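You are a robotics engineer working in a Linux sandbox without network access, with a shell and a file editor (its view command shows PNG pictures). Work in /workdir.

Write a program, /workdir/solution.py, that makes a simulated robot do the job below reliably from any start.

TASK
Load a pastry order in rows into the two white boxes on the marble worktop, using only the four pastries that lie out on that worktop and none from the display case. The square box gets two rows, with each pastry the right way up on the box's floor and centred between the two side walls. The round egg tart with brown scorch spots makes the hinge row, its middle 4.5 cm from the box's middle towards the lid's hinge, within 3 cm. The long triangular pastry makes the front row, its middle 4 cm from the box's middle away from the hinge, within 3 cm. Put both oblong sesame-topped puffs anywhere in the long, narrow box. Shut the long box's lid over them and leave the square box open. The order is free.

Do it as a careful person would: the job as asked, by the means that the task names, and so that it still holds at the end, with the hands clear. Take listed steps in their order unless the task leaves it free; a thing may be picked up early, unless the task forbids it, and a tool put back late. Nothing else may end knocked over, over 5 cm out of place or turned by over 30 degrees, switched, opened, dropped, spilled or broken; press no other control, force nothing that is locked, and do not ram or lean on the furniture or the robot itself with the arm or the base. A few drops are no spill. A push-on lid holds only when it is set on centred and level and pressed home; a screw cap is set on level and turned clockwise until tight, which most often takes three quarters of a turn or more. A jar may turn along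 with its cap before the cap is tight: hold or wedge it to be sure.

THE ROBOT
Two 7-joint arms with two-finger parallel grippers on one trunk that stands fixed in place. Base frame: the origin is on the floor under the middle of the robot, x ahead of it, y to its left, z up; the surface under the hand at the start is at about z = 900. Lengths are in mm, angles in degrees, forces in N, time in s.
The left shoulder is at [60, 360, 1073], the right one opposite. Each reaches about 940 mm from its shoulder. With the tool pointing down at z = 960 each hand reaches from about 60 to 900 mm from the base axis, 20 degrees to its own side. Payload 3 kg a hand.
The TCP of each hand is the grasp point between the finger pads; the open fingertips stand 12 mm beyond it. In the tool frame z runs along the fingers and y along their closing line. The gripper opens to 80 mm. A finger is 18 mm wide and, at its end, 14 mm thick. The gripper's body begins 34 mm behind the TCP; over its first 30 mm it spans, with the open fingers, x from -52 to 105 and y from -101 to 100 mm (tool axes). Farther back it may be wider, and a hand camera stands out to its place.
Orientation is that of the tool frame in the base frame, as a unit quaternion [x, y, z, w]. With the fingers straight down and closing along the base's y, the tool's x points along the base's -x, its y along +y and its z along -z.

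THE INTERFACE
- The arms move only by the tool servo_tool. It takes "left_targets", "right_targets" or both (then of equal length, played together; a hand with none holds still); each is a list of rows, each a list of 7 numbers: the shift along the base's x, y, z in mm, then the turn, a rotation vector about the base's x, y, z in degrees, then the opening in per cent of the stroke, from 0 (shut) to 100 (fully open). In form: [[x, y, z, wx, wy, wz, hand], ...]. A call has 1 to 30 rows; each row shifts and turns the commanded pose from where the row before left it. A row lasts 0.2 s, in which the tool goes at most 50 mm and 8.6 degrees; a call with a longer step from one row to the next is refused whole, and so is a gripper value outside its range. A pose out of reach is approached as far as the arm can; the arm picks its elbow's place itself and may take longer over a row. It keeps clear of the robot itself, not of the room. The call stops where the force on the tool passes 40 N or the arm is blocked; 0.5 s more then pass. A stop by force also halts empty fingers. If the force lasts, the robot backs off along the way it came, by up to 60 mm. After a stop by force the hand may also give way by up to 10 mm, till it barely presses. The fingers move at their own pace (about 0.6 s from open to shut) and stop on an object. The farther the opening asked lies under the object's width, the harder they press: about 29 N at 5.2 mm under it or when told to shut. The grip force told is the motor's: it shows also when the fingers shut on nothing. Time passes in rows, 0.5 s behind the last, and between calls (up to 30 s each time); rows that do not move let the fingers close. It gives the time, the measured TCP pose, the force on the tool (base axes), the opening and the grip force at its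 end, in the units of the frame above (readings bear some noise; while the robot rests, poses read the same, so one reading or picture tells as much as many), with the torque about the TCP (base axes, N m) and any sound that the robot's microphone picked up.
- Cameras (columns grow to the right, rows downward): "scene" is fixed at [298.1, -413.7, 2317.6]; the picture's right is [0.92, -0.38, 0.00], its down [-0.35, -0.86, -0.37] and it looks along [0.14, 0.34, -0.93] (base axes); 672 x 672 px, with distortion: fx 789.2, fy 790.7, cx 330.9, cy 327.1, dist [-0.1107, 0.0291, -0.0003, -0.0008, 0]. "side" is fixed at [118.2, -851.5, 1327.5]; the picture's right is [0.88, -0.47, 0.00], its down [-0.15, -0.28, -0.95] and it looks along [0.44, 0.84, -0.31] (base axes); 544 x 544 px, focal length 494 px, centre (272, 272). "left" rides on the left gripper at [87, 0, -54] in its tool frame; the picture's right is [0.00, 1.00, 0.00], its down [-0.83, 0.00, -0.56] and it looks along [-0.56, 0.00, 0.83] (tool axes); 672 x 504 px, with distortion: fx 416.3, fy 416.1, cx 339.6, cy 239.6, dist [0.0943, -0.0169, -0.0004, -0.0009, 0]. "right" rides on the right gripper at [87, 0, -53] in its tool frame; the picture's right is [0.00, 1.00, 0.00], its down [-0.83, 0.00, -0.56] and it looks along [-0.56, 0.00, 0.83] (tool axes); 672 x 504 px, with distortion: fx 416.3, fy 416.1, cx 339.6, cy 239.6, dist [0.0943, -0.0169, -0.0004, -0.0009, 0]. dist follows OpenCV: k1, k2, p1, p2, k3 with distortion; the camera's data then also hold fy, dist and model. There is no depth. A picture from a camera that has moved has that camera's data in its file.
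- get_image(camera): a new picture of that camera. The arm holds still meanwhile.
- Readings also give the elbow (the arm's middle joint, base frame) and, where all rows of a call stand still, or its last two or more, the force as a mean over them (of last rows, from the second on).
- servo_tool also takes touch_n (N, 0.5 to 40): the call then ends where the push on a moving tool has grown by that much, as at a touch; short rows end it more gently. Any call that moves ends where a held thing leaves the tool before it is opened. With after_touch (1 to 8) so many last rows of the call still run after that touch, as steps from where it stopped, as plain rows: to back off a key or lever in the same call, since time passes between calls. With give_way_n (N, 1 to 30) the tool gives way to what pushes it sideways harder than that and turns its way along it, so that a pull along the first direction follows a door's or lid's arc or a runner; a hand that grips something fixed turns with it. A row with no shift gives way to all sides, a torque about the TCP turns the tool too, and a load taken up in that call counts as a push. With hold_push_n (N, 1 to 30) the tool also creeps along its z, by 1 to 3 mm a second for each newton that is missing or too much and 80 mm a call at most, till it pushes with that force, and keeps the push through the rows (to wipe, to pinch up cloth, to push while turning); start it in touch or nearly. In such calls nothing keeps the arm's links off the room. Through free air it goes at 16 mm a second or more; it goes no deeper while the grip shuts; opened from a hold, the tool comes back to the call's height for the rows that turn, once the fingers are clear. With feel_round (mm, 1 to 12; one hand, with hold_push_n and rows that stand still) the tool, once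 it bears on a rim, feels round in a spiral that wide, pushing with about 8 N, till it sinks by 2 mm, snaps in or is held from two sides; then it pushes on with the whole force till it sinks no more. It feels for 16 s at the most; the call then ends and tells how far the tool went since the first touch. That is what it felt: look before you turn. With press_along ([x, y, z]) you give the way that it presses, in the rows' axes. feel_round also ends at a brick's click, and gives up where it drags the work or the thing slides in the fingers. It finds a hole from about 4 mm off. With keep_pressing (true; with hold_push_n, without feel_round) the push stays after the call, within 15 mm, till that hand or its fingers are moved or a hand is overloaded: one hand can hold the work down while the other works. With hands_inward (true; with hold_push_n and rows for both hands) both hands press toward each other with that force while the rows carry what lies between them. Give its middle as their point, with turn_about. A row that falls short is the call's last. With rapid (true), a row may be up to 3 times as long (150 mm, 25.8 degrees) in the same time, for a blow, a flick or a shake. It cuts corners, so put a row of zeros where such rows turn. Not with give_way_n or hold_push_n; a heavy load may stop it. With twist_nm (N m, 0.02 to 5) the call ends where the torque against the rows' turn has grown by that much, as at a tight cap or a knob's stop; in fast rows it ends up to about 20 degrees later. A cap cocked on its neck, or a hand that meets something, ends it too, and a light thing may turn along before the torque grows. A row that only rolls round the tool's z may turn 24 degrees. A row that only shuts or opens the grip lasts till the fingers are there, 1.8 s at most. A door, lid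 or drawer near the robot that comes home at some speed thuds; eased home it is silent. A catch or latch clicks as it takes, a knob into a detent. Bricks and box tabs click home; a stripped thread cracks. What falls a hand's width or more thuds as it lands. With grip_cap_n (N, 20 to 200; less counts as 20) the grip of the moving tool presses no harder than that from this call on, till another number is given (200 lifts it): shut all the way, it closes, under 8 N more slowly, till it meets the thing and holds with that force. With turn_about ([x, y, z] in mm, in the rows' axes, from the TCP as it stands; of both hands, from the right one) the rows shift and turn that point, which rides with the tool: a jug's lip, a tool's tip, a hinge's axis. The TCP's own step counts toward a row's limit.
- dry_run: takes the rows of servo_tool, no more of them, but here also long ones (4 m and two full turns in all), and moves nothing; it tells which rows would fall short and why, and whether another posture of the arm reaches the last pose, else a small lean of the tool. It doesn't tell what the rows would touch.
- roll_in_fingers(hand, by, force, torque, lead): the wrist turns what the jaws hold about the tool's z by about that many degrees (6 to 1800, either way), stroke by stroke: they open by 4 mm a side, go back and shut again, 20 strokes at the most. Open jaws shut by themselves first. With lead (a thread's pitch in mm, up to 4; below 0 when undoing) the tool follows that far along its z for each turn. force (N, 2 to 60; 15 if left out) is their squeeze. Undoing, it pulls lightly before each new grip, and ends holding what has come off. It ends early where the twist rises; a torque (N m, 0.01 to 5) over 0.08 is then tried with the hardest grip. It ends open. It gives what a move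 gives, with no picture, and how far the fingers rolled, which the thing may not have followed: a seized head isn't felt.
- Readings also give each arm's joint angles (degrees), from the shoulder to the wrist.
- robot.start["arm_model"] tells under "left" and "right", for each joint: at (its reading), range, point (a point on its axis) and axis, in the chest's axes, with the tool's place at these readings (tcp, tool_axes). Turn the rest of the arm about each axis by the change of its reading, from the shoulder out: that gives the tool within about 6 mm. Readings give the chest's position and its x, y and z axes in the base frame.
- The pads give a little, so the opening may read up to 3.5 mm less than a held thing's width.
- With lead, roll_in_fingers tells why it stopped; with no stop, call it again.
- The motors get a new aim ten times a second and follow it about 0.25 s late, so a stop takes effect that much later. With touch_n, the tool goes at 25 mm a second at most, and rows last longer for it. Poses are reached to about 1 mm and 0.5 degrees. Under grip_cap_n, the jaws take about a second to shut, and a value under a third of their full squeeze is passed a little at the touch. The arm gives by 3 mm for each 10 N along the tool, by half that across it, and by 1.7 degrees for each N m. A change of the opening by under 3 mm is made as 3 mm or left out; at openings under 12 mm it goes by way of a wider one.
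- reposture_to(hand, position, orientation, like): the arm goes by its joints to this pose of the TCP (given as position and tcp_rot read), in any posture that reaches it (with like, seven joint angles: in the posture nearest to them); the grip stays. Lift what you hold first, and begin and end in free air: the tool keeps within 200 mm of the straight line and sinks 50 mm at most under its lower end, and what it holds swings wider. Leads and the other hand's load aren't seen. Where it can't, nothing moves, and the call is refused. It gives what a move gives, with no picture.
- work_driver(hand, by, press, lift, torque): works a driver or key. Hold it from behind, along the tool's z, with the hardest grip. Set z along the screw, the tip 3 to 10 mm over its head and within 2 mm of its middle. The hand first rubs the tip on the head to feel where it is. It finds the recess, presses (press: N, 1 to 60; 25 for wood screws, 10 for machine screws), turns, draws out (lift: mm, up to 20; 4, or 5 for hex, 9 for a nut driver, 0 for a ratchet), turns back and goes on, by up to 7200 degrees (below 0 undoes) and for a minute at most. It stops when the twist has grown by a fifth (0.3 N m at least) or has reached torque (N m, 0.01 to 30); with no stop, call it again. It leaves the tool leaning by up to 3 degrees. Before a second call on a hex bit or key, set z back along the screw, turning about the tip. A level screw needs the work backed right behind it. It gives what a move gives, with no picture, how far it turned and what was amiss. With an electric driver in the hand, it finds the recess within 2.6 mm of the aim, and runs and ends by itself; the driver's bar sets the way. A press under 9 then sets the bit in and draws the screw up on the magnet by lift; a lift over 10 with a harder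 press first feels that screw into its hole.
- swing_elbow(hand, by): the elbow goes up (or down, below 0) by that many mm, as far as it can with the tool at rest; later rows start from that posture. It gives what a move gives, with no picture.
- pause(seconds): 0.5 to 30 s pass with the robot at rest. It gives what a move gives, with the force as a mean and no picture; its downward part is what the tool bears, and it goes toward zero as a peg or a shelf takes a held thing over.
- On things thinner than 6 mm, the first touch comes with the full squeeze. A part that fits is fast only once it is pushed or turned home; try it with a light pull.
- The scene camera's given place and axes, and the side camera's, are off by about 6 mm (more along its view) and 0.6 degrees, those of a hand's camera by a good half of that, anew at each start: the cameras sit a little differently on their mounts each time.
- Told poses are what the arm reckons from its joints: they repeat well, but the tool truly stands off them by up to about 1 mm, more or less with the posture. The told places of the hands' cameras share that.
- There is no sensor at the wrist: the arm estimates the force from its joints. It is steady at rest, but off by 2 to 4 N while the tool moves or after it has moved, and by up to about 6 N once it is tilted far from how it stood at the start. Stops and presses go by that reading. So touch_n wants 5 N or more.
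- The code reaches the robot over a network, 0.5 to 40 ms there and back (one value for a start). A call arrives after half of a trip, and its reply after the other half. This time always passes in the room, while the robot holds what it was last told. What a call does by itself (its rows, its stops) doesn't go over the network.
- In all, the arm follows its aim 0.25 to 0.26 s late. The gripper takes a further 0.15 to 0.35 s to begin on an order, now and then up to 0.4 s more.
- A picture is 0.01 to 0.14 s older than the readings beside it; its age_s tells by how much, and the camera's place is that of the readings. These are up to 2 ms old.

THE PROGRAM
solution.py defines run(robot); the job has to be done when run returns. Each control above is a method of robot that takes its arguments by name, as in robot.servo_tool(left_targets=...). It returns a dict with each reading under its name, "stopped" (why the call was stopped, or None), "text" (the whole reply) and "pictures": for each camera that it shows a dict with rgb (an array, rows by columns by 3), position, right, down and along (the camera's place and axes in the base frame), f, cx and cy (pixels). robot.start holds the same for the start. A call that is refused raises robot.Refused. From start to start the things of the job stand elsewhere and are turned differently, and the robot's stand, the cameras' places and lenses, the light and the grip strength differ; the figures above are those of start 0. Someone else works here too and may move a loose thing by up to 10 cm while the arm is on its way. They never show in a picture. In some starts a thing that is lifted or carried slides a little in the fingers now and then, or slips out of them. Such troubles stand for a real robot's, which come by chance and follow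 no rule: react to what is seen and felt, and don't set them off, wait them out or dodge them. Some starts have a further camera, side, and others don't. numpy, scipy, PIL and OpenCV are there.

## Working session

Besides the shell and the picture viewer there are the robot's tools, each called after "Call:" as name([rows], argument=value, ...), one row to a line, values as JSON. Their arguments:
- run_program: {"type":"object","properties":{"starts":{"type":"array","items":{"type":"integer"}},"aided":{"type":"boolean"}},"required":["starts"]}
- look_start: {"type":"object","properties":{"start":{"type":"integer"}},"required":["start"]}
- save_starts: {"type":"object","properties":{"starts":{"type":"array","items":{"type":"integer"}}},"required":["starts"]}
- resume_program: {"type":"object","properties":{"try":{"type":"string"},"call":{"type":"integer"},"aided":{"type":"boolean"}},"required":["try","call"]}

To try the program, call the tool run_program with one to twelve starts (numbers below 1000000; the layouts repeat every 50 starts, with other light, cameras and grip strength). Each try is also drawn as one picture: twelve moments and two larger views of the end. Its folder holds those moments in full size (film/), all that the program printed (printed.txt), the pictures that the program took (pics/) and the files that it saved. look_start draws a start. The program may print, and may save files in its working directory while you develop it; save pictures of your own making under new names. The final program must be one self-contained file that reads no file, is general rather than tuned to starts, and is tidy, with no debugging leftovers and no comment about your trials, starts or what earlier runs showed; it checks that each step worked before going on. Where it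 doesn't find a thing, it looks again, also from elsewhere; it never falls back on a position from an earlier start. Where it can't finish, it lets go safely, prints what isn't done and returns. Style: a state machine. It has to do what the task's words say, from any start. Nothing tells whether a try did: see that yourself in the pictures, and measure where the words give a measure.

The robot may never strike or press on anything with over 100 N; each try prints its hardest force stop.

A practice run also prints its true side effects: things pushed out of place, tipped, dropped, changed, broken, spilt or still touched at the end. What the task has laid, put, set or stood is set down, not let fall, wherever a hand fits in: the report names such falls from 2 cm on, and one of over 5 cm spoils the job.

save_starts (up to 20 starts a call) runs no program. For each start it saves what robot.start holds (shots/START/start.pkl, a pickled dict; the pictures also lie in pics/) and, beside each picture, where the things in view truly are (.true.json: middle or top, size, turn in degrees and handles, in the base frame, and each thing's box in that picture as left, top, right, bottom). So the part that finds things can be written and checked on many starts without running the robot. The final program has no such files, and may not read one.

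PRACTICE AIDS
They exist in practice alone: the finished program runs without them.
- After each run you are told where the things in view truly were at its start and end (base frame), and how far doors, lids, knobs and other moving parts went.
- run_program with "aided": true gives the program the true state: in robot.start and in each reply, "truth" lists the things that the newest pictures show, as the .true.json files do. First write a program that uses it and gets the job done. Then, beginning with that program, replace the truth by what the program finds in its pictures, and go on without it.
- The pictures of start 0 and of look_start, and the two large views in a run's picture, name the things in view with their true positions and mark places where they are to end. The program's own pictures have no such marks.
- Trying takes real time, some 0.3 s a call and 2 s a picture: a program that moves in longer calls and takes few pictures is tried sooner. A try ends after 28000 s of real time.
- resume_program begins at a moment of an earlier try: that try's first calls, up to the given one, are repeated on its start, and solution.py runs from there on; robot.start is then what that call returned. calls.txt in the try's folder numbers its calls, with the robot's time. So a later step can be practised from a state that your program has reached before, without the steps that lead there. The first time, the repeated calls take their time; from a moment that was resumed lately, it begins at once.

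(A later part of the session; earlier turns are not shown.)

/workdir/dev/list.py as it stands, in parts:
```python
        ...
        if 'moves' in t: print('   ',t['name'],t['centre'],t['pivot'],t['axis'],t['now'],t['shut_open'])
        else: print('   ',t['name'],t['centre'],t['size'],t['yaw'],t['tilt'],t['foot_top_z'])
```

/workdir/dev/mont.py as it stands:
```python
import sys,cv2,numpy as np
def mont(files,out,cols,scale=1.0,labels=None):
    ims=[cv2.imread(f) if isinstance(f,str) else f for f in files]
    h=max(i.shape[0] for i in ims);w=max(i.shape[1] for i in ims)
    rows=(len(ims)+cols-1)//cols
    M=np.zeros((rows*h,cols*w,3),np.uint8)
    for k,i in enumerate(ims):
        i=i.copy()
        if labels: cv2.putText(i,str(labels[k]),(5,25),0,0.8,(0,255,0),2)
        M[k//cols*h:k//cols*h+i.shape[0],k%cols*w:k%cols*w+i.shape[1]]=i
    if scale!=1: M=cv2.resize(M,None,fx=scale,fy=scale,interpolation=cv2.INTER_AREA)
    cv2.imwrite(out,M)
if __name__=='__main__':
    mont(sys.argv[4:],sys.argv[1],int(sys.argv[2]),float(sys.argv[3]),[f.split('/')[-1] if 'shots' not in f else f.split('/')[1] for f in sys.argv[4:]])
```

View /workdir/dev/m1.png

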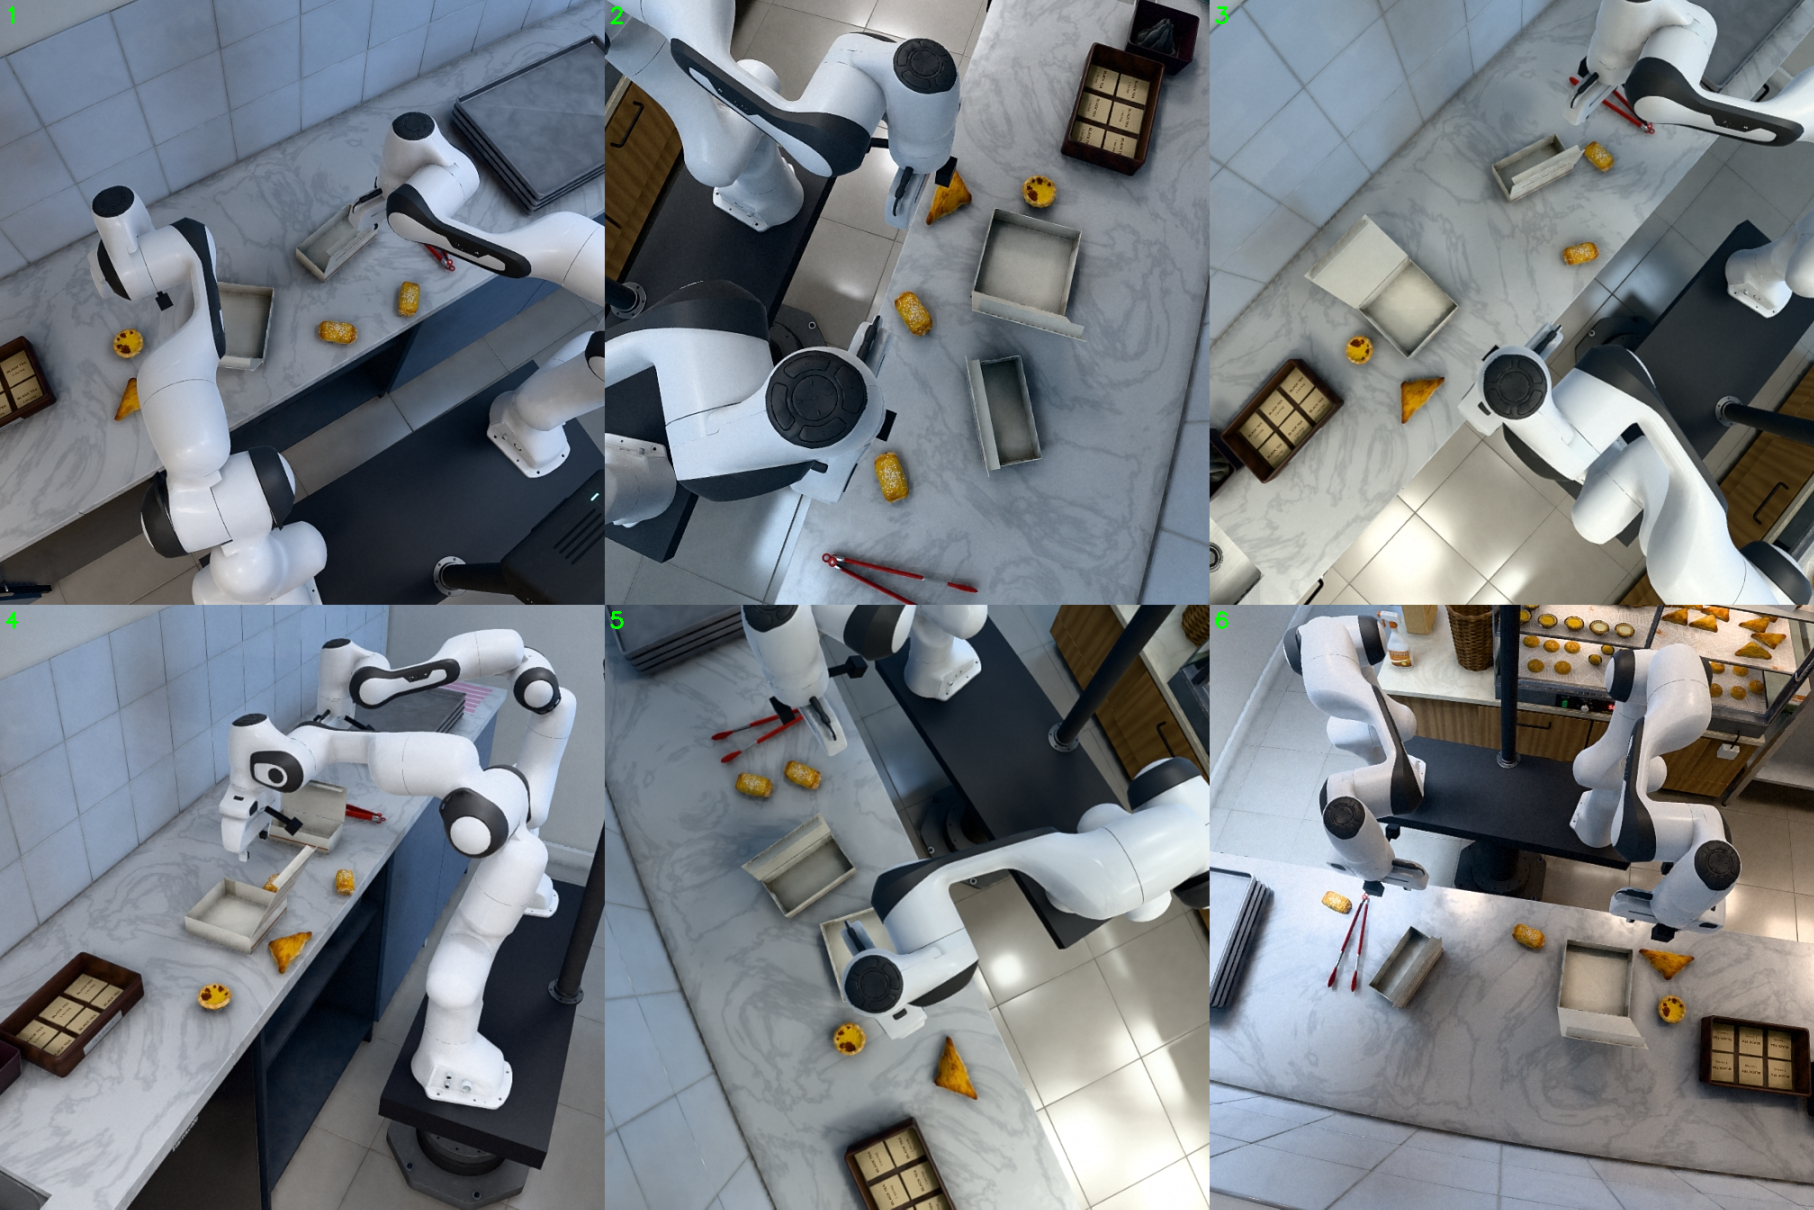

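View /workdir/dev/m2.png

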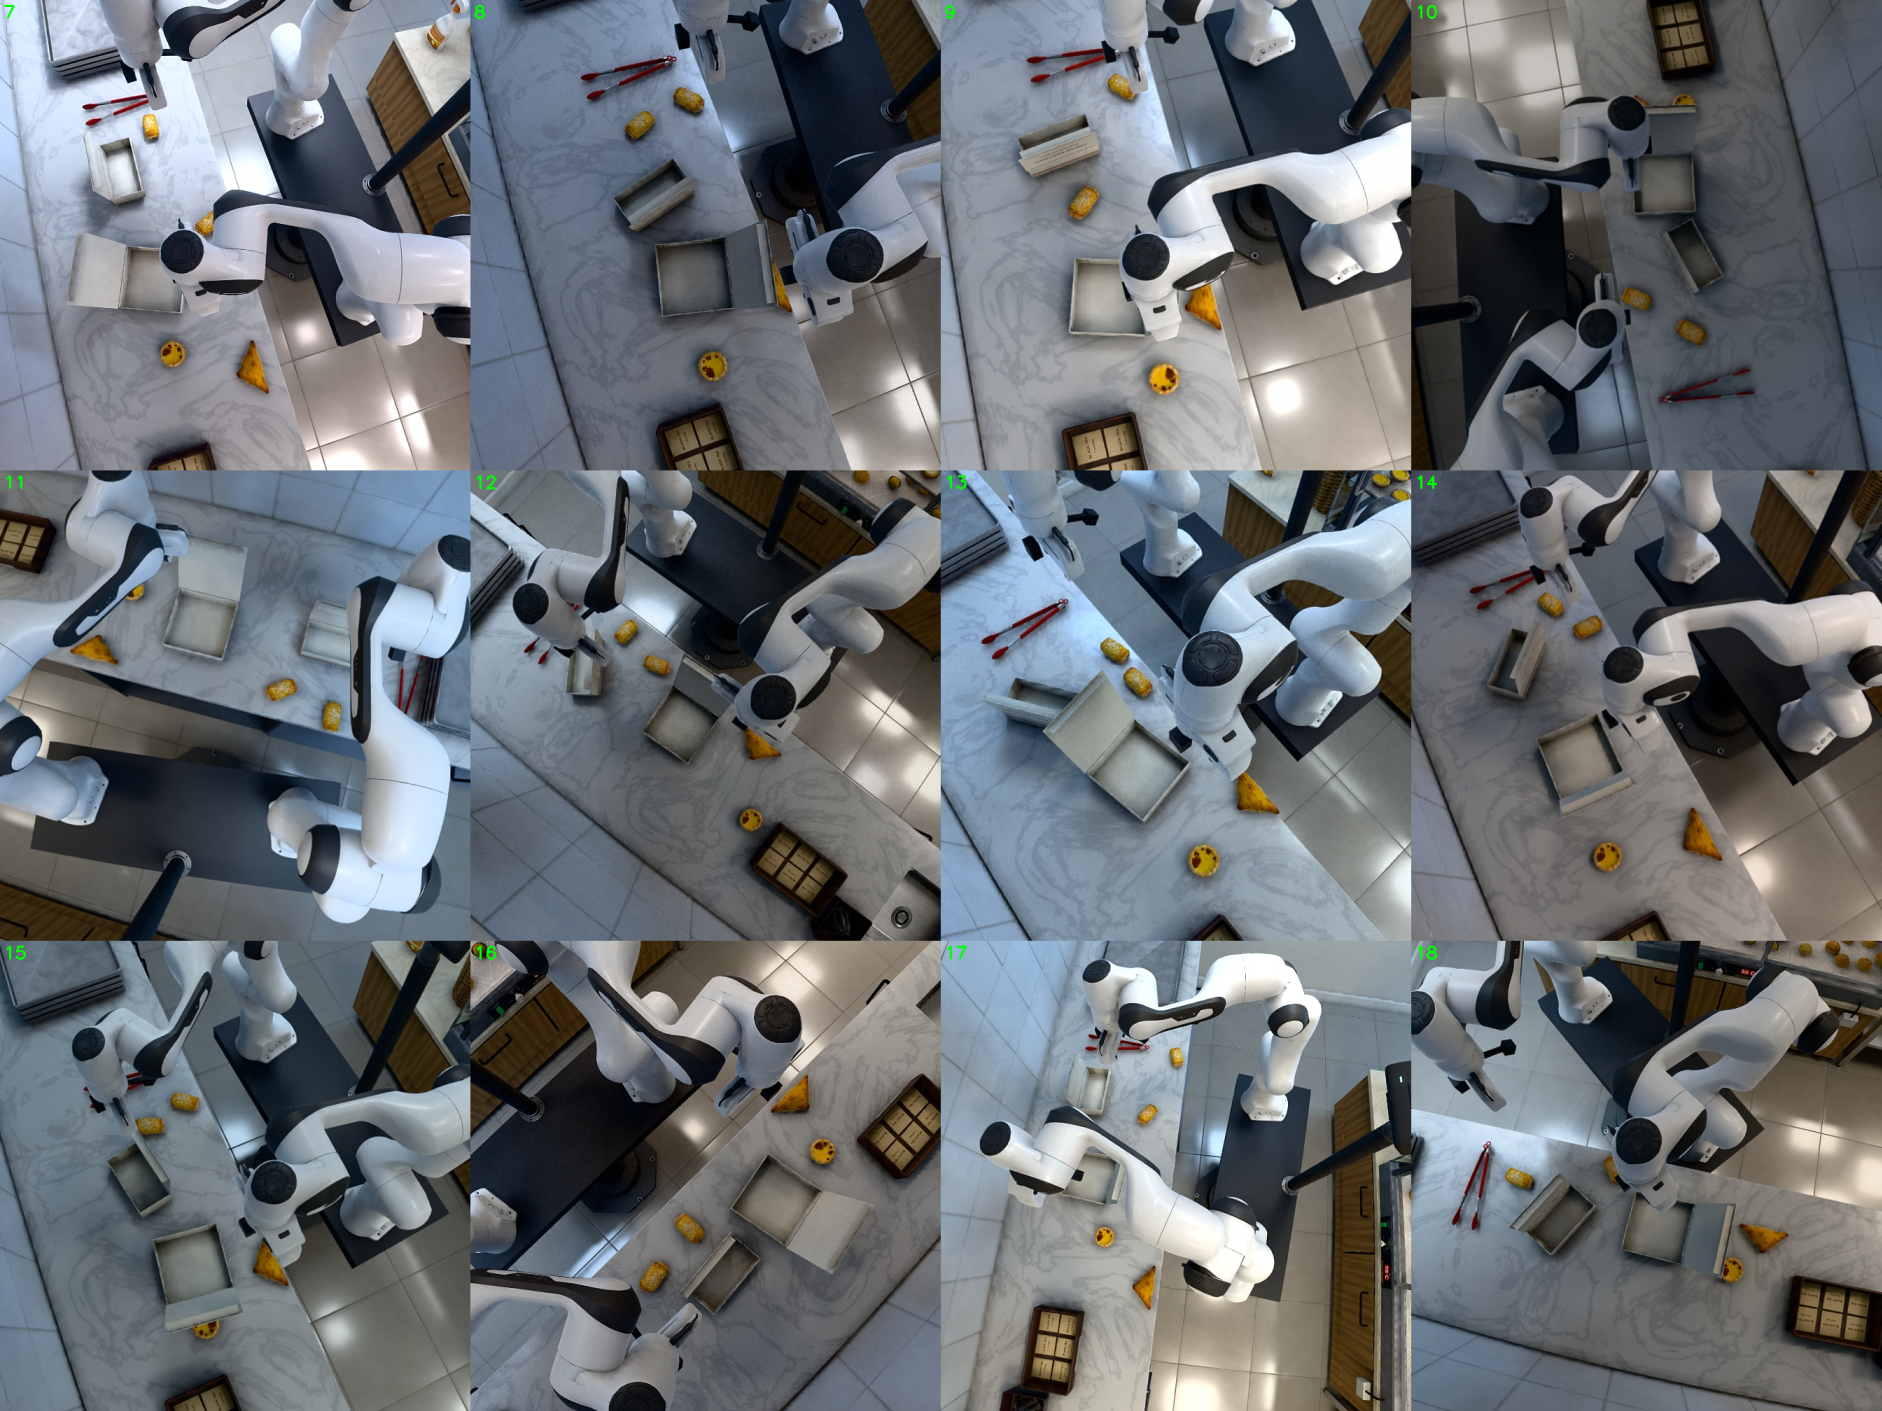

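Call:
save_starts(starts=[20,21,22,23,24,25,26,27,28,29,30,31,32,33,34,35,36,37,38,39])

```text
shots/20: start.pkl, pics/000_scene.true.json, pics/000_right.true.json, pics/000_left.true.json, pics/000_side.true.json
shots/21: start.pkl, pics/000_scene.true.json, pics/000_right.true.json, pics/000_left.true.json, pics/000_side.true.json
shots/22: start.pkl, pics/000_scene.true.json, pics/000_right.true.json, pics/000_left.true.json, pics/000_side.true.json
shots/23: start.pkl, pics/000_scene.true.json, pics/000_right.true.json, pics/000_left.true.json, pics/000_side.true.json
shots/24: start.pkl, pics/000_scene.true.json, pics/000_right.true.json, pics/000_left.true.json, pics/000_side.true.json
shots/25: start.pkl, pics/000_scene.true.json, pics/000_right.true.json, pics/000_left.true.json, pics/000_side.true.json
shots/26: start.pkl, pics/000_scene.true.json, pics/000_right.true.json, pics/000_left.true.json, pics/000_side.true.json
shots/27: start.pkl, pics/000_scene.true.json, pics/000_right.true.json, pics/000_left.true.json, pics/000_side.true.json
shots/28: start.pkl, pics/000_scene.true.json, pics/000_right.true.json, pics/000_left.true.json, pics/000_side.true.json
shots/29: start.pkl, pics/000_scene.true.json, pics/000_right.true.json, pics/000_left.true.json, pics/000_side.true.json
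shots/30: start.pkl, pics/000_scene.true.json, pics/000_right.true.json, pics/000_left.true.json, pics/000_side.true.json
shots/31: start.pkl, pics/000_scene.true.json, pics/000_right.true.json, pics/000_left.true.json, pics/000_side.true.json
shots/32: start.pkl, pics/000_scene.true.json, pics/000_right.true.json, pics/000_left.true.json, pics/000_side.true.json
shots/33: start.pkl, pics/000_scene.true.json, pics/000_right.true.json, pics/000_left.true.json, pics/000_side.true.json
shots/34: start.pkl, pics/000_scene.true.json, pics/000_right.true.json, pics/000_left.true.json, pics/000_side.true.json
shots/35: start.pkl, pics/000_scene.true.json, pics/000_right.true.json, pics/000_left.true.json, pics/000_side.true.json
shots/36: start.pkl, pics/000_scene.true.json, pics/000_right.true.json, pics/000_left.true.json, pics/000_side.true.json
shots/37: start.pkl, pics/000_scene.true.json, pics/000_right.true.json, pics/000_left.true.json, pics/000_side.true.json
shots/38: start.pkl, pics/000_scene.true.json, pics/000_right.true.json, pics/000_left.true.json, pics/000_side.true.json
shots/39: start.pkl, pics/000_scene.true.json, pics/000_right.true.json, pics/000_left.true.json, pics/000_side.true.json
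```

```bash
cd /workdir; cat > dev/layouts.py <<'E'
import json,glob,os,pickle,numpy as np,cv2
def truth(s):
    seen={}
    for f in sorted(glob.glob(f'/workdir/shots/{s}/pics/*.true.json')):
        for t in json.load(open(f))['things']:
            if 'top' in t: continue
            seen[(t['name'],tuple(t['centre']))]=t
    return [seen[k] for k in sorted(seen)]
def start(s): return pickle.load(open(f'/workdir/shots/{s}/start.pkl','rb'))
def draw(s,sc=0.26):
    im=np.full((int(1000*sc),int(1800*sc),3),255,np.uint8)
    P=lambda x,y:(int((950-y)*sc),int((950-x)*sc))
    def rect(c,sz,yaw,col):
        a=np.radians(yaw);u=np.array([np.cos(a),np.sin(a)]);v=np.array([-u[1],u[0]])
        pts=[P(*(np.array(c[:2])+i*u*sz[0]/2+j*v*sz[1]/2)) for i,j in((1,1),(1,-1),(-1,-1),(-1,1))]
        cv2.polylines(im,[np.array(pts)],True,col,1,cv2.LINE_AA)
        return u,v
    for t in truth(s):
        n=t['name']
        if 'moves' in t: continue
        if n=='portuguese egg tart': cv2.circle(im,P(*t['centre'][:2]),int(36*sc),(0,160,255),-1);continue
        col={'curry puff':(0,0,255),'sesame pork puff':(0,150,0)}.get(n,(0,0,0))
        u,v=rect(t['centre'],t['size'],t['yaw'],col)
        if n=='four-tart box': rect(np.array(t['centre'][:2])+v*(90+38),(180,76),t['yaw'],(255,0,0))
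        if n=='long puff box': rect(np.array(t['centre'][:2])+v*(50+7),(190,14),t['yaw'],(255,0,0))
    for y in(360,-360):
        cv2.circle(im,P(60,y),4,(0,0,0),-1);cv2.circle(im,P(60,y),int(790*sc),(200,200,200),1)
    st=start(s)
    cv2.putText(im,f"{s} {'S' if 'side' in st['pictures'] else ''}",(5,25),0,0.7,(0,0,0),2)
    cv2.rectangle(im,(0,0),(im.shape[1]-1,im.shape[0]-1),(0,0,0))
    return im
if __name__=='__main__':
    import sys;sys.path.insert(0,'dev');from mont import mont
    mont([draw(s) for s in range(20,40)],'dev/m1.png',4)
    mont([draw(s) for s in range(0,20)],'dev/m2.png',4)
    for s in range(40):
        T=truth(s)
        print(s,sorted(set((t['name'][:9],tuple(t['size'])) for t in T if 'size' in t and t['name'] not in('tongs',))) if s in(20,30,39) else '',[t['now'] for t in T if 'now' in t],len([t for t in T if 'puff'==t['name'][-4:] or t['name'][-4:]=='tart']),set(t['foot_top_z'][0] for t in T if 'size' in t),set(t['name'] for t in T)-{'tongs','curry puff','four-tart box','four-tart box lid','long puff box','long puff box lid','portuguese egg tart','sesame pork puff'})
E
python3 dev/layouts.py
```

```text
0  [115.0, 98.0] 4 {900.0} set()
1  [115.0, 98.0] 4 {900.0} set()
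2  [115.0, 98.0] 4 {900.0} set()
3  [98.0] 4 {900.0} set()
4  [115.0, 98.0] 4 {900.0} set()
5  [115.0, 98.0] 4 {900.0} set()
6  [115.0, 98.0] 4 {900.0} set()
7  [115.0, 98.0] 4 {900.0} set()
8  [115.0, 98.0] 4 {900.0} set()
9  [115.0, 98.0] 4 {908.0, 900.0} {'tea bag sachet'}
10  [115.0, 98.0] 4 {900.0} set()
11  [115.0, 98.0] 4 {900.0} set()
12  [115.0, 98.0] 4 {900.0} set()
13  [115.0, 98.0] 4 {900.0} set()
14  [115.0, 98.0] 4 {900.0} set()
15  [115.0, 98.0] 4 {900.0} set()
16  [115.0, 98.0] 4 {900.0} set()
17  [115.0, 98.0] 4 {900.0} set()
18  [115.0, 98.0] 4 {900.0} set()
19  [115.0, 98.0] 4 {900.0} set()
20 [('curry puf', (155.0, 76.0, 36.0)), ('four-tart', (180.0, 180.0, 50.0)), ('long puff', (190.0, 100.0, 52.0)), ('portugues', (72.0, 72.0, 31.0)), ('sesame po', (88.0, 48.0, 38.0)), ('sesame po', (91.0, 47.0, 39.0))] [115.0, 98.0] 4 {900.0} set()
21  [115.0, 98.0] 4 {900.0} set()
22  [115.0, 98.0] 4 {900.0} set()
23  [115.0, 98.0] 4 {900.0} set()
24  [115.0, 98.0] 4 {900.0} set()
25  [115.0, 98.0] 4 {900.0} set()
26  [115.0, 98.0] 4 {900.0} set()
27  [115.0, 98.0] 4 {900.0} set()
28  [115.0, 98.0] 4 {900.0} set()
29  [115.0, 98.0] 4 {900.0} set()
30 [('curry puf', (155.0, 76.0, 36.0)), ('four-tart', (180.0, 180.0, 50.0)), ('long puff', (190.0, 100.0, 52.0)), ('portugues', (72.0, 72.0, 31.0)), ('sesame po', (88.0, 48.0, 38.0)), ('sesame po', (91.0, 47.0, 39.0))] [115.0, 98.0] 4 {900.0} set()
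31  [115.0, 98.0] 4 {900.0} set()
32  [115.0, 98.0] 4 {908.0, 900.0} {'tea bag sachet'}
33  [115.0, 98.0] 4 {900.0} set()
34  [115.0, 98.0] 4 {900.0} set()
35  [115.0, 98.0] 4 {900.0} set()
36  [115.0, 98.0] 4 {900.0} set()
37  [115.0, 98.0] 4 {900.0} set()
38  [115.0, 98.0] 4 {900.0} set()
39 [('curry puf', (155.0, 76.0, 36.0)), ('four-tart', (180.0, 180.0, 50.0)), ('long puff', (190.0, 100.0, 52.0)), ('portugues', (72.0, 72.0, 31.0)), ('sesame po', (88.0, 48.0, 38.0)), ('sesame po', (91.0, 47.0, 39.0)), ('tea bag s', (66.0, 70.0, 5.0))] [115.0, 98.0] 4 {908.0, 900.0} {'tea bag sachet'}
```

View /workdir/dev/m1.png

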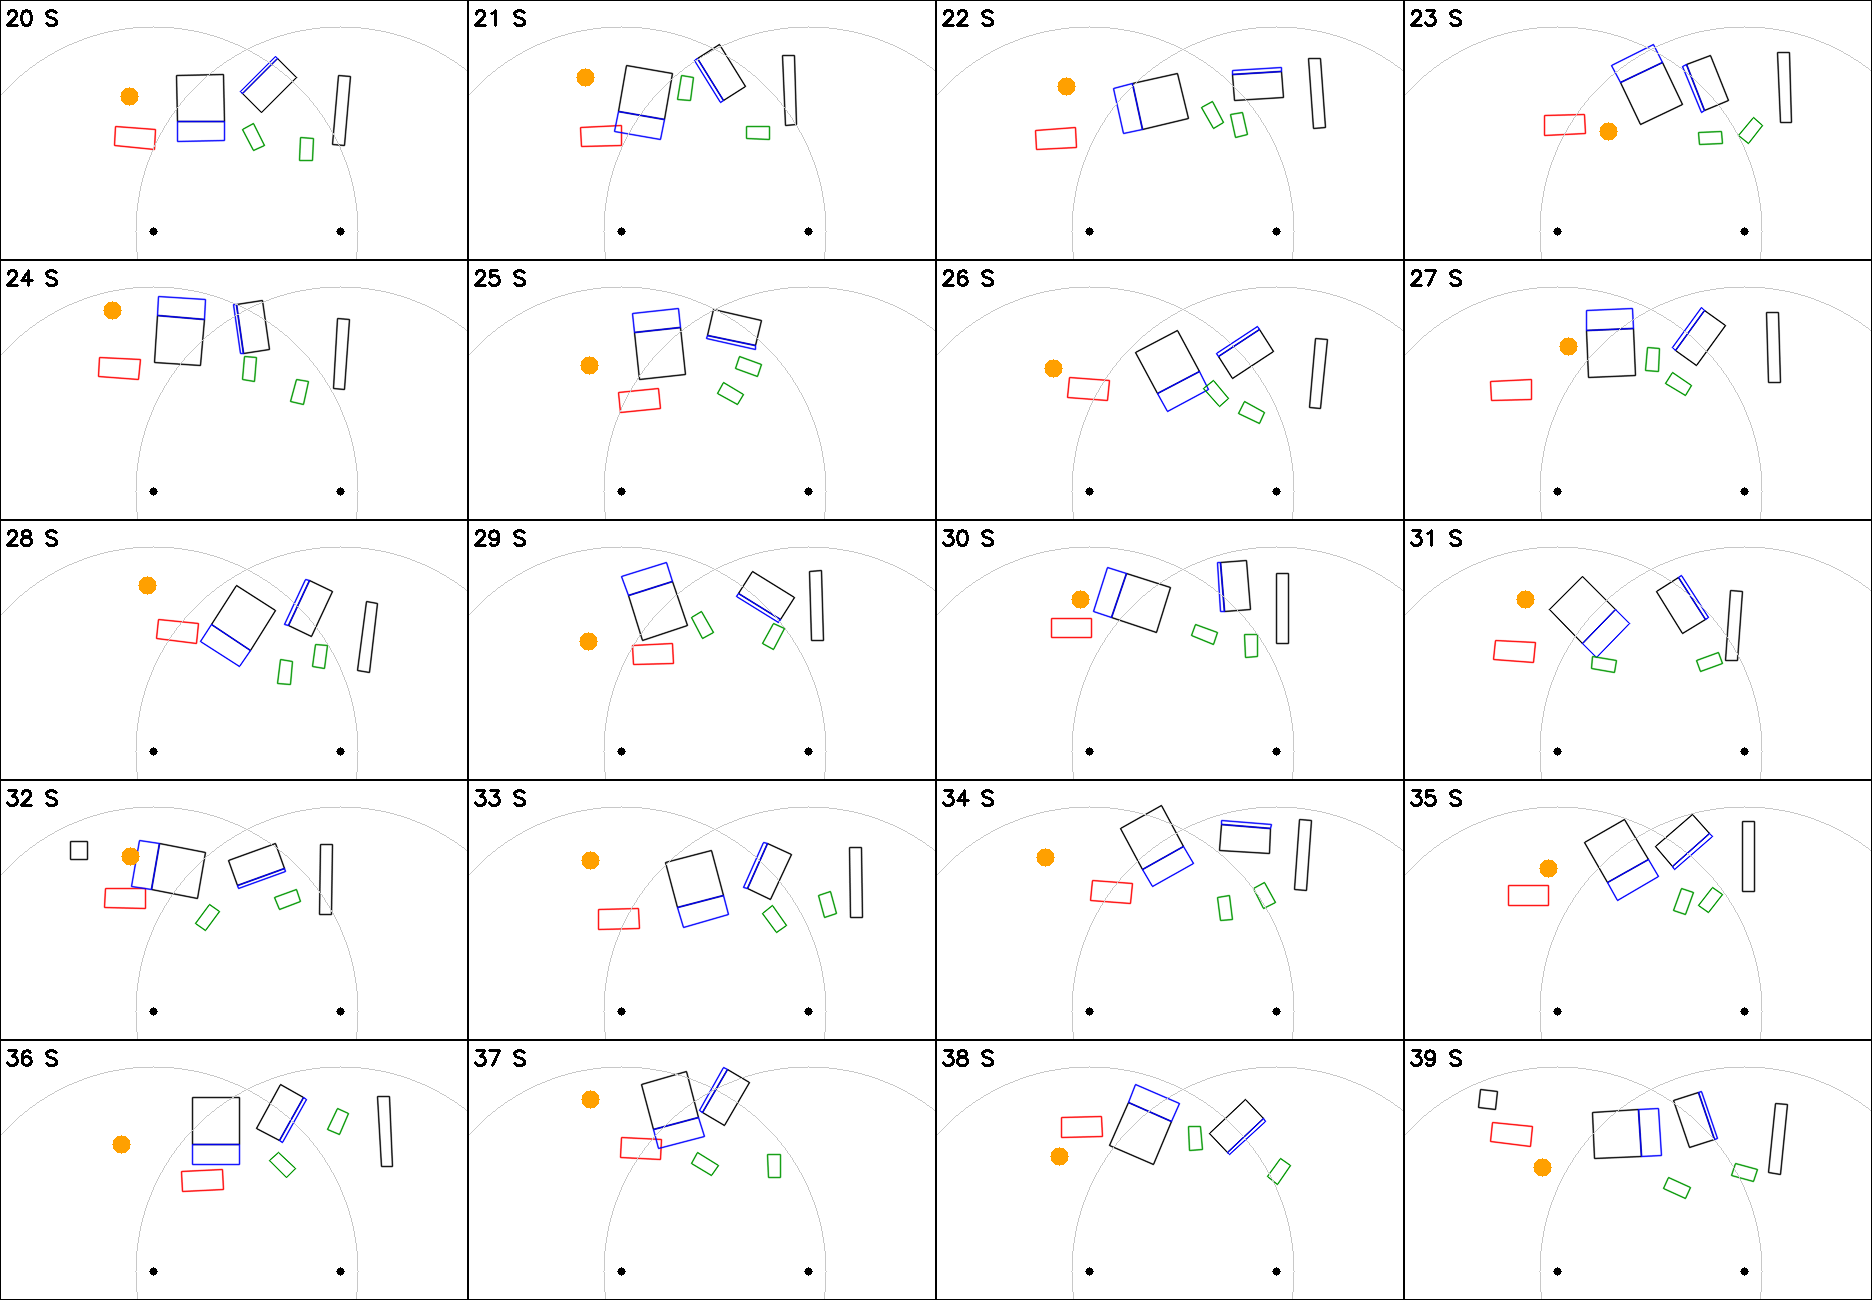

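View /workdir/dev/m2.png

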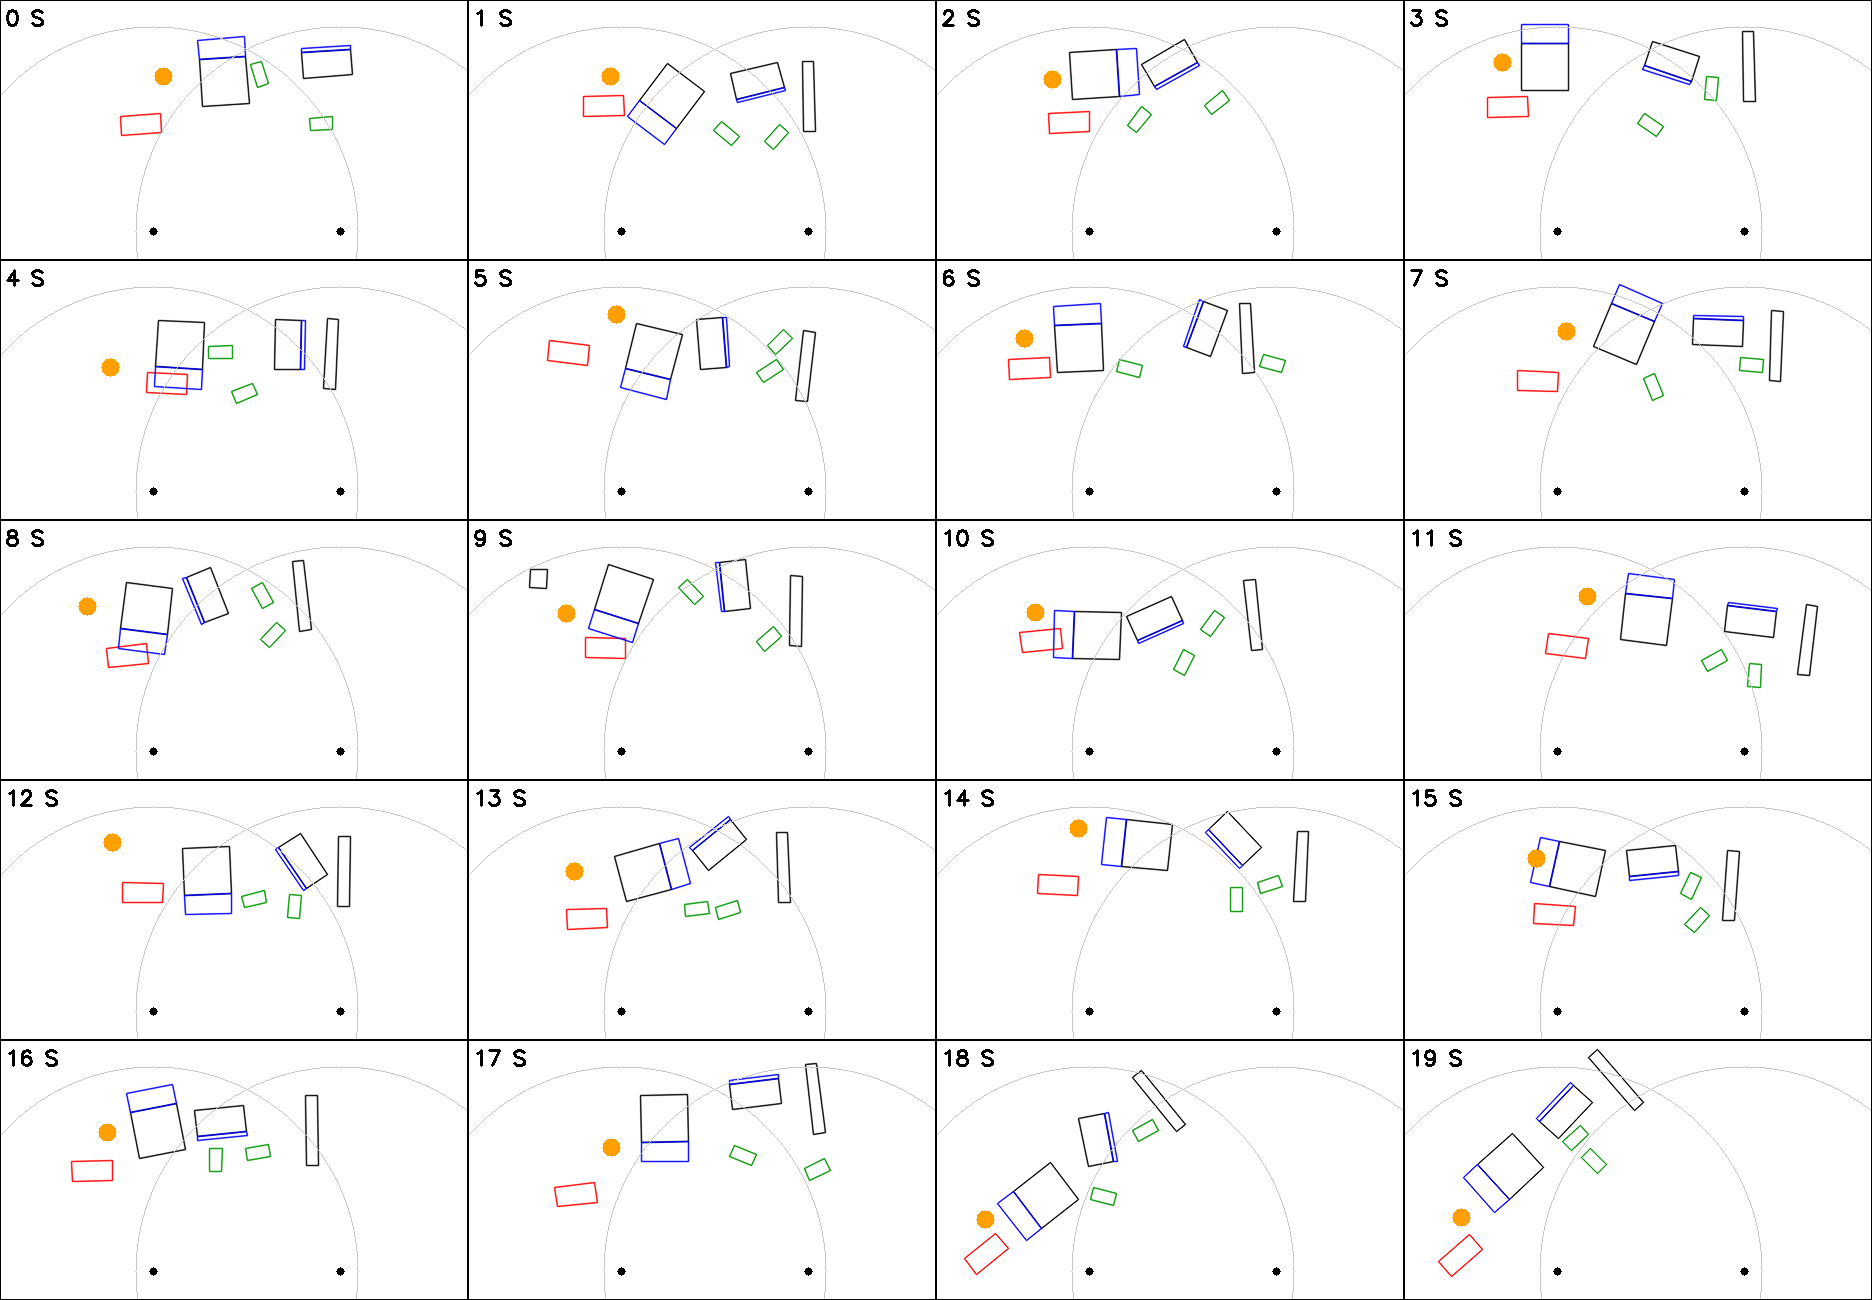

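```bash
cd /workdir
python3 - <<'E'
import cv2,sys
sys.path.insert(0,'dev');from mont import mont
from layouts import *
ims=[]
for s in (0,4,7,11,12,17):
    st=start(s);p=st['pictures']['side']
    d=np.array(st['right_position'])+[0,0,70]-p['position'];d2=np.array(st['left_position'])+[0,0,70]-p['position']
    if np.linalg.norm(d2)<np.linalg.norm(d): d=d2
    u=int(p['cx']+p['f']*d@p['right']/(d@p['along']));v=int(p['cy']+p['f']*d@p['down']/(d@p['along']))
    im=cv2.copyMakeBorder(p['rgb'][:,:,::-1],200,200,200,200,0)[v+100:v+300,u+100:u+300]
    ims.append(cv2.resize(im,None,fx=2.5,fy=2.5,interpolation=cv2.INTER_CUBIC))
mont(ims,'dev/m1.png',3)
E
```

```text
(no output)
```

View /workdir/dev/m1.png

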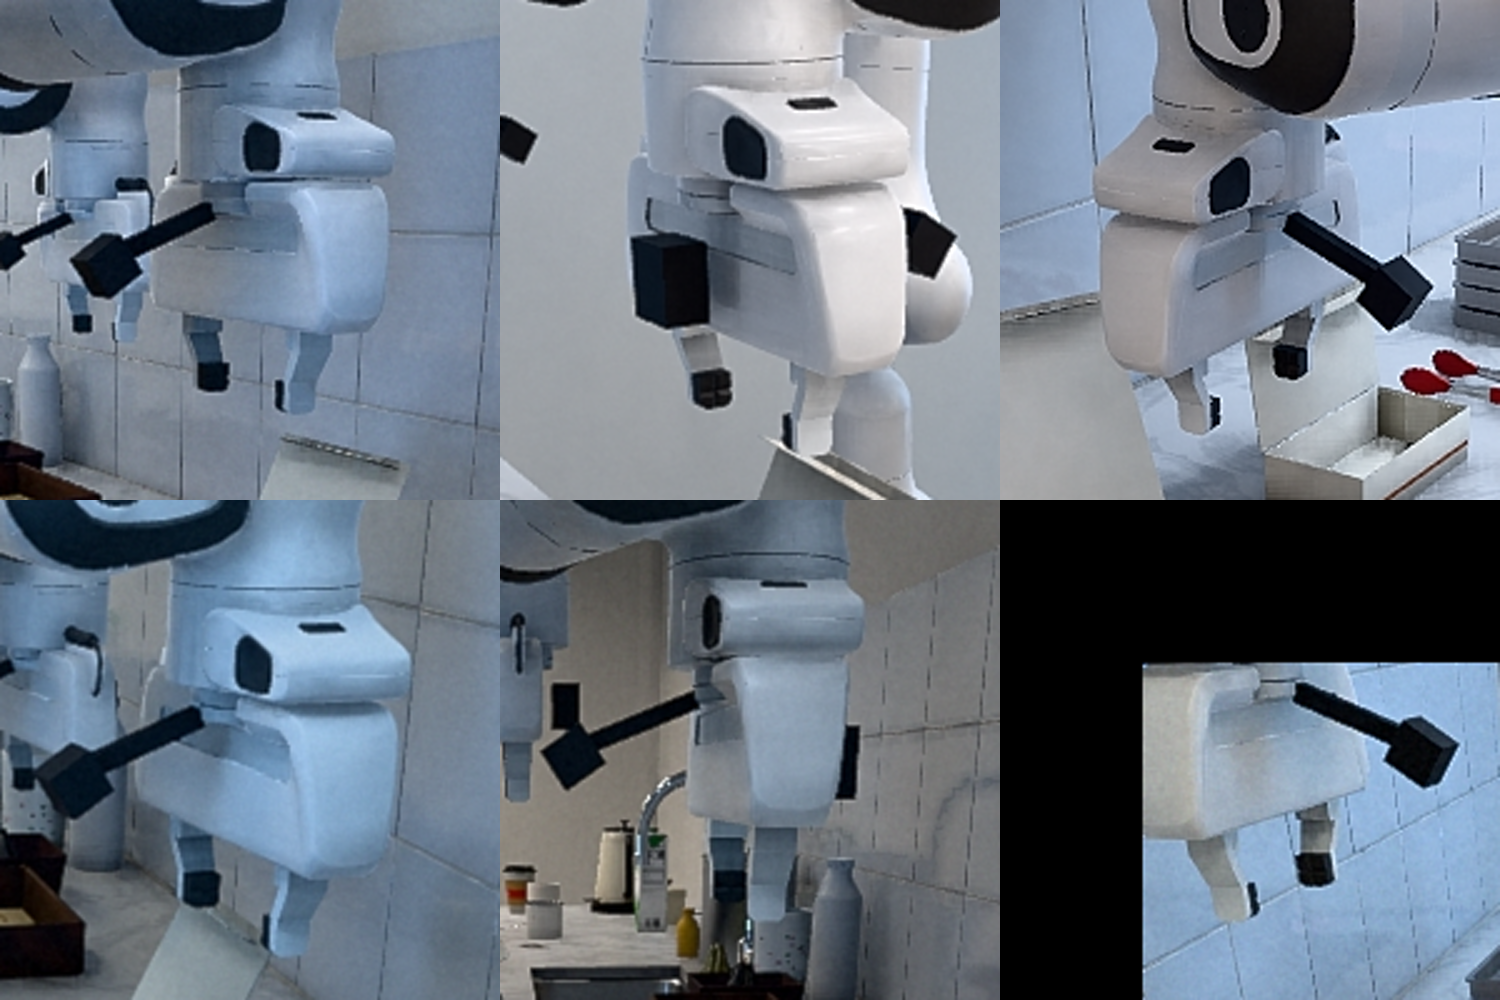

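```bash
cd /workdir; cat > dev/xlib.py <<'E'
import numpy as np, cv2, pickle, math, time
from scipy.spatial.transform import Rotation as Rot
np.set_printoptions(precision=1,suppress=True,linewidth=160)
DOWN=np.diag([-1.,1.,-1.])
def rz(a): return Rot.from_euler('z',a,degrees=True).as_matrix()
def ry(a): return Rot.from_euler('y',a,degrees=True).as_matrix()
def rx(a): return Rot.from_euler('x',a,degrees=True).as_matrix()
def ori(yaw,pitch=0,roll=0): return rz(yaw)@DOWN@ry(pitch)@rx(roll)
class X:
    def __init__(s,robot):
        s.r=robot;s.last=robot.start;s.open={h:min(100,robot.start[h+'_finger_gap']/0.8) for h in('left','right')};s.log=[];s.truth={}
        s.note(robot.start)
    def note(s,r):
        for t in r.get('truth',[]) or []:
            pass
    def pose(s,h): return np.array(s.last[h+'_position']),Rot.from_quat(s.last[h+'_tcp_rot']).as_matrix()
    def rows(s,h,p,R,step=40,ang=7):
        p0,R0=s.pose(h)
        w=Rot.from_matrix(R@R0.T).as_rotvec(degrees=True);d=np.array(p)-p0
        n=max(1,math.ceil(max(np.linalg.norm(d)/step,np.linalg.norm(w)/ang)))
        return [list(d/n)+list(w/n)+[s.open[h]]]*n
    def send(s,h,rows,**kw):
        for i in range(0,len(rows),30):
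            s.last=s.r.servo_tool(**{h+'_targets':[[float(v) for v in r] for r in rows[i:i+30]]},**kw)
            if s.last['stopped']: print('STOPPED',s.last['stopped']);break
        return s.last
    def go(s,h,p,R=None,step=40,ang=7,**kw):
        if R is None:R=s.pose(h)[1]
        s.send(h,s.rows(h,p,R,step,ang),**kw)
        p1,R1=s.pose(h)
        print(h,'go',np.array(p),'err',p1-p,Rot.from_matrix(R1@R.T).as_rotvec(degrees=True),'F',s.last[h+'_ft_force'],'q',s.last[h+'_joint angles'],'t',s.last['time_s'])
    def grip(s,h,mm,**kw):
        s.open[h]=mm/0.8
        s.send(h,[[0]*6+[s.open[h]]],**kw)
        print(h,'grip',mm,'gap',s.last[h+'_finger_gap'],'force',s.last[h+'_grasp_force'],'F',s.last[h+'_ft_force'])
    def pic(s,cam,tag=''):
        r=s.r.get_image(camera=cam)
        s.log.append((cam,tag,r,s.last))
        return r
    def save(s,name='log.pkl'): pickle.dump(s.log,open(name,'wb'))
    def look(s,h,target,yaw,dist,pitch=0,tag=''):
        R=ori(yaw,pitch);cam=np.array([87,0,-54.]);al=np.array([-0.56,0,0.83])
        s.go(h,np.array(target)-R@(cam+al*dist),R)
        return s.pic(h,tag)
E
cat > dev/x1.py <<'E'
def run(robot):
    x=X(robot)
    print(robot.start.keys()); print(robot.start.get('truth'))
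    x.go('left',[560,400,1200],ori(0))
    print(x.last['text']);print(x.last.keys(),x.last['pictures'].keys())
    for yaw in (0,-90,90):
        r=x.look('left',[471,408,918],yaw,190,0,'curry')
    print(r['text'],r.keys())
    x.look('left',[471,408,918],0,190,33,'curry top')
    x.look('left',[471,408,918],0,200,-35,'curry side')
    x.go('left',[500,408,1100],ori(0))
    x.look('left',[656,321,915],0,190,33,'tart top')
    x.look('left',[656,321,915],0,200,-35,'tart side')
    x.go('left',[500,300,1200],ori(0))
    x.look('right',[474,-285,919],0,190,33,'ses top')
    x.look('right',[474,-285,919],0,200,-35,'ses side')
    x.go('right',[474,-285,1100],ori(0))
    x.look('right',[705,-308,930],0,300,0,'long')
    x.look('right',[705,-308,930],0,300,25,'long top')
    x.go('right',[600,-300,1200],ori(0))
    x.look('right',[705,-308,960],60,300,-10,'long side')
    x.go('right',[500,-300,1200],ori(0))
    # view the left gripper from the right camera
    x.go('left',[500,200,1150],ori(0))
    x.look('right',[500,200,1220],90,380,-56,'hand y')
    x.go('left',[500,200,1150],ori(-90))
    x.pic('right','hand x')
    x.go('left',[500,200,1150],ori(0))
    x.go('left',[500,200,1150],ori(90))
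    x.pic('right','hand -x')
    x.save()
E
cat dev/xlib.py dev/x1.py > solution.py
```

```text
(no output)
```

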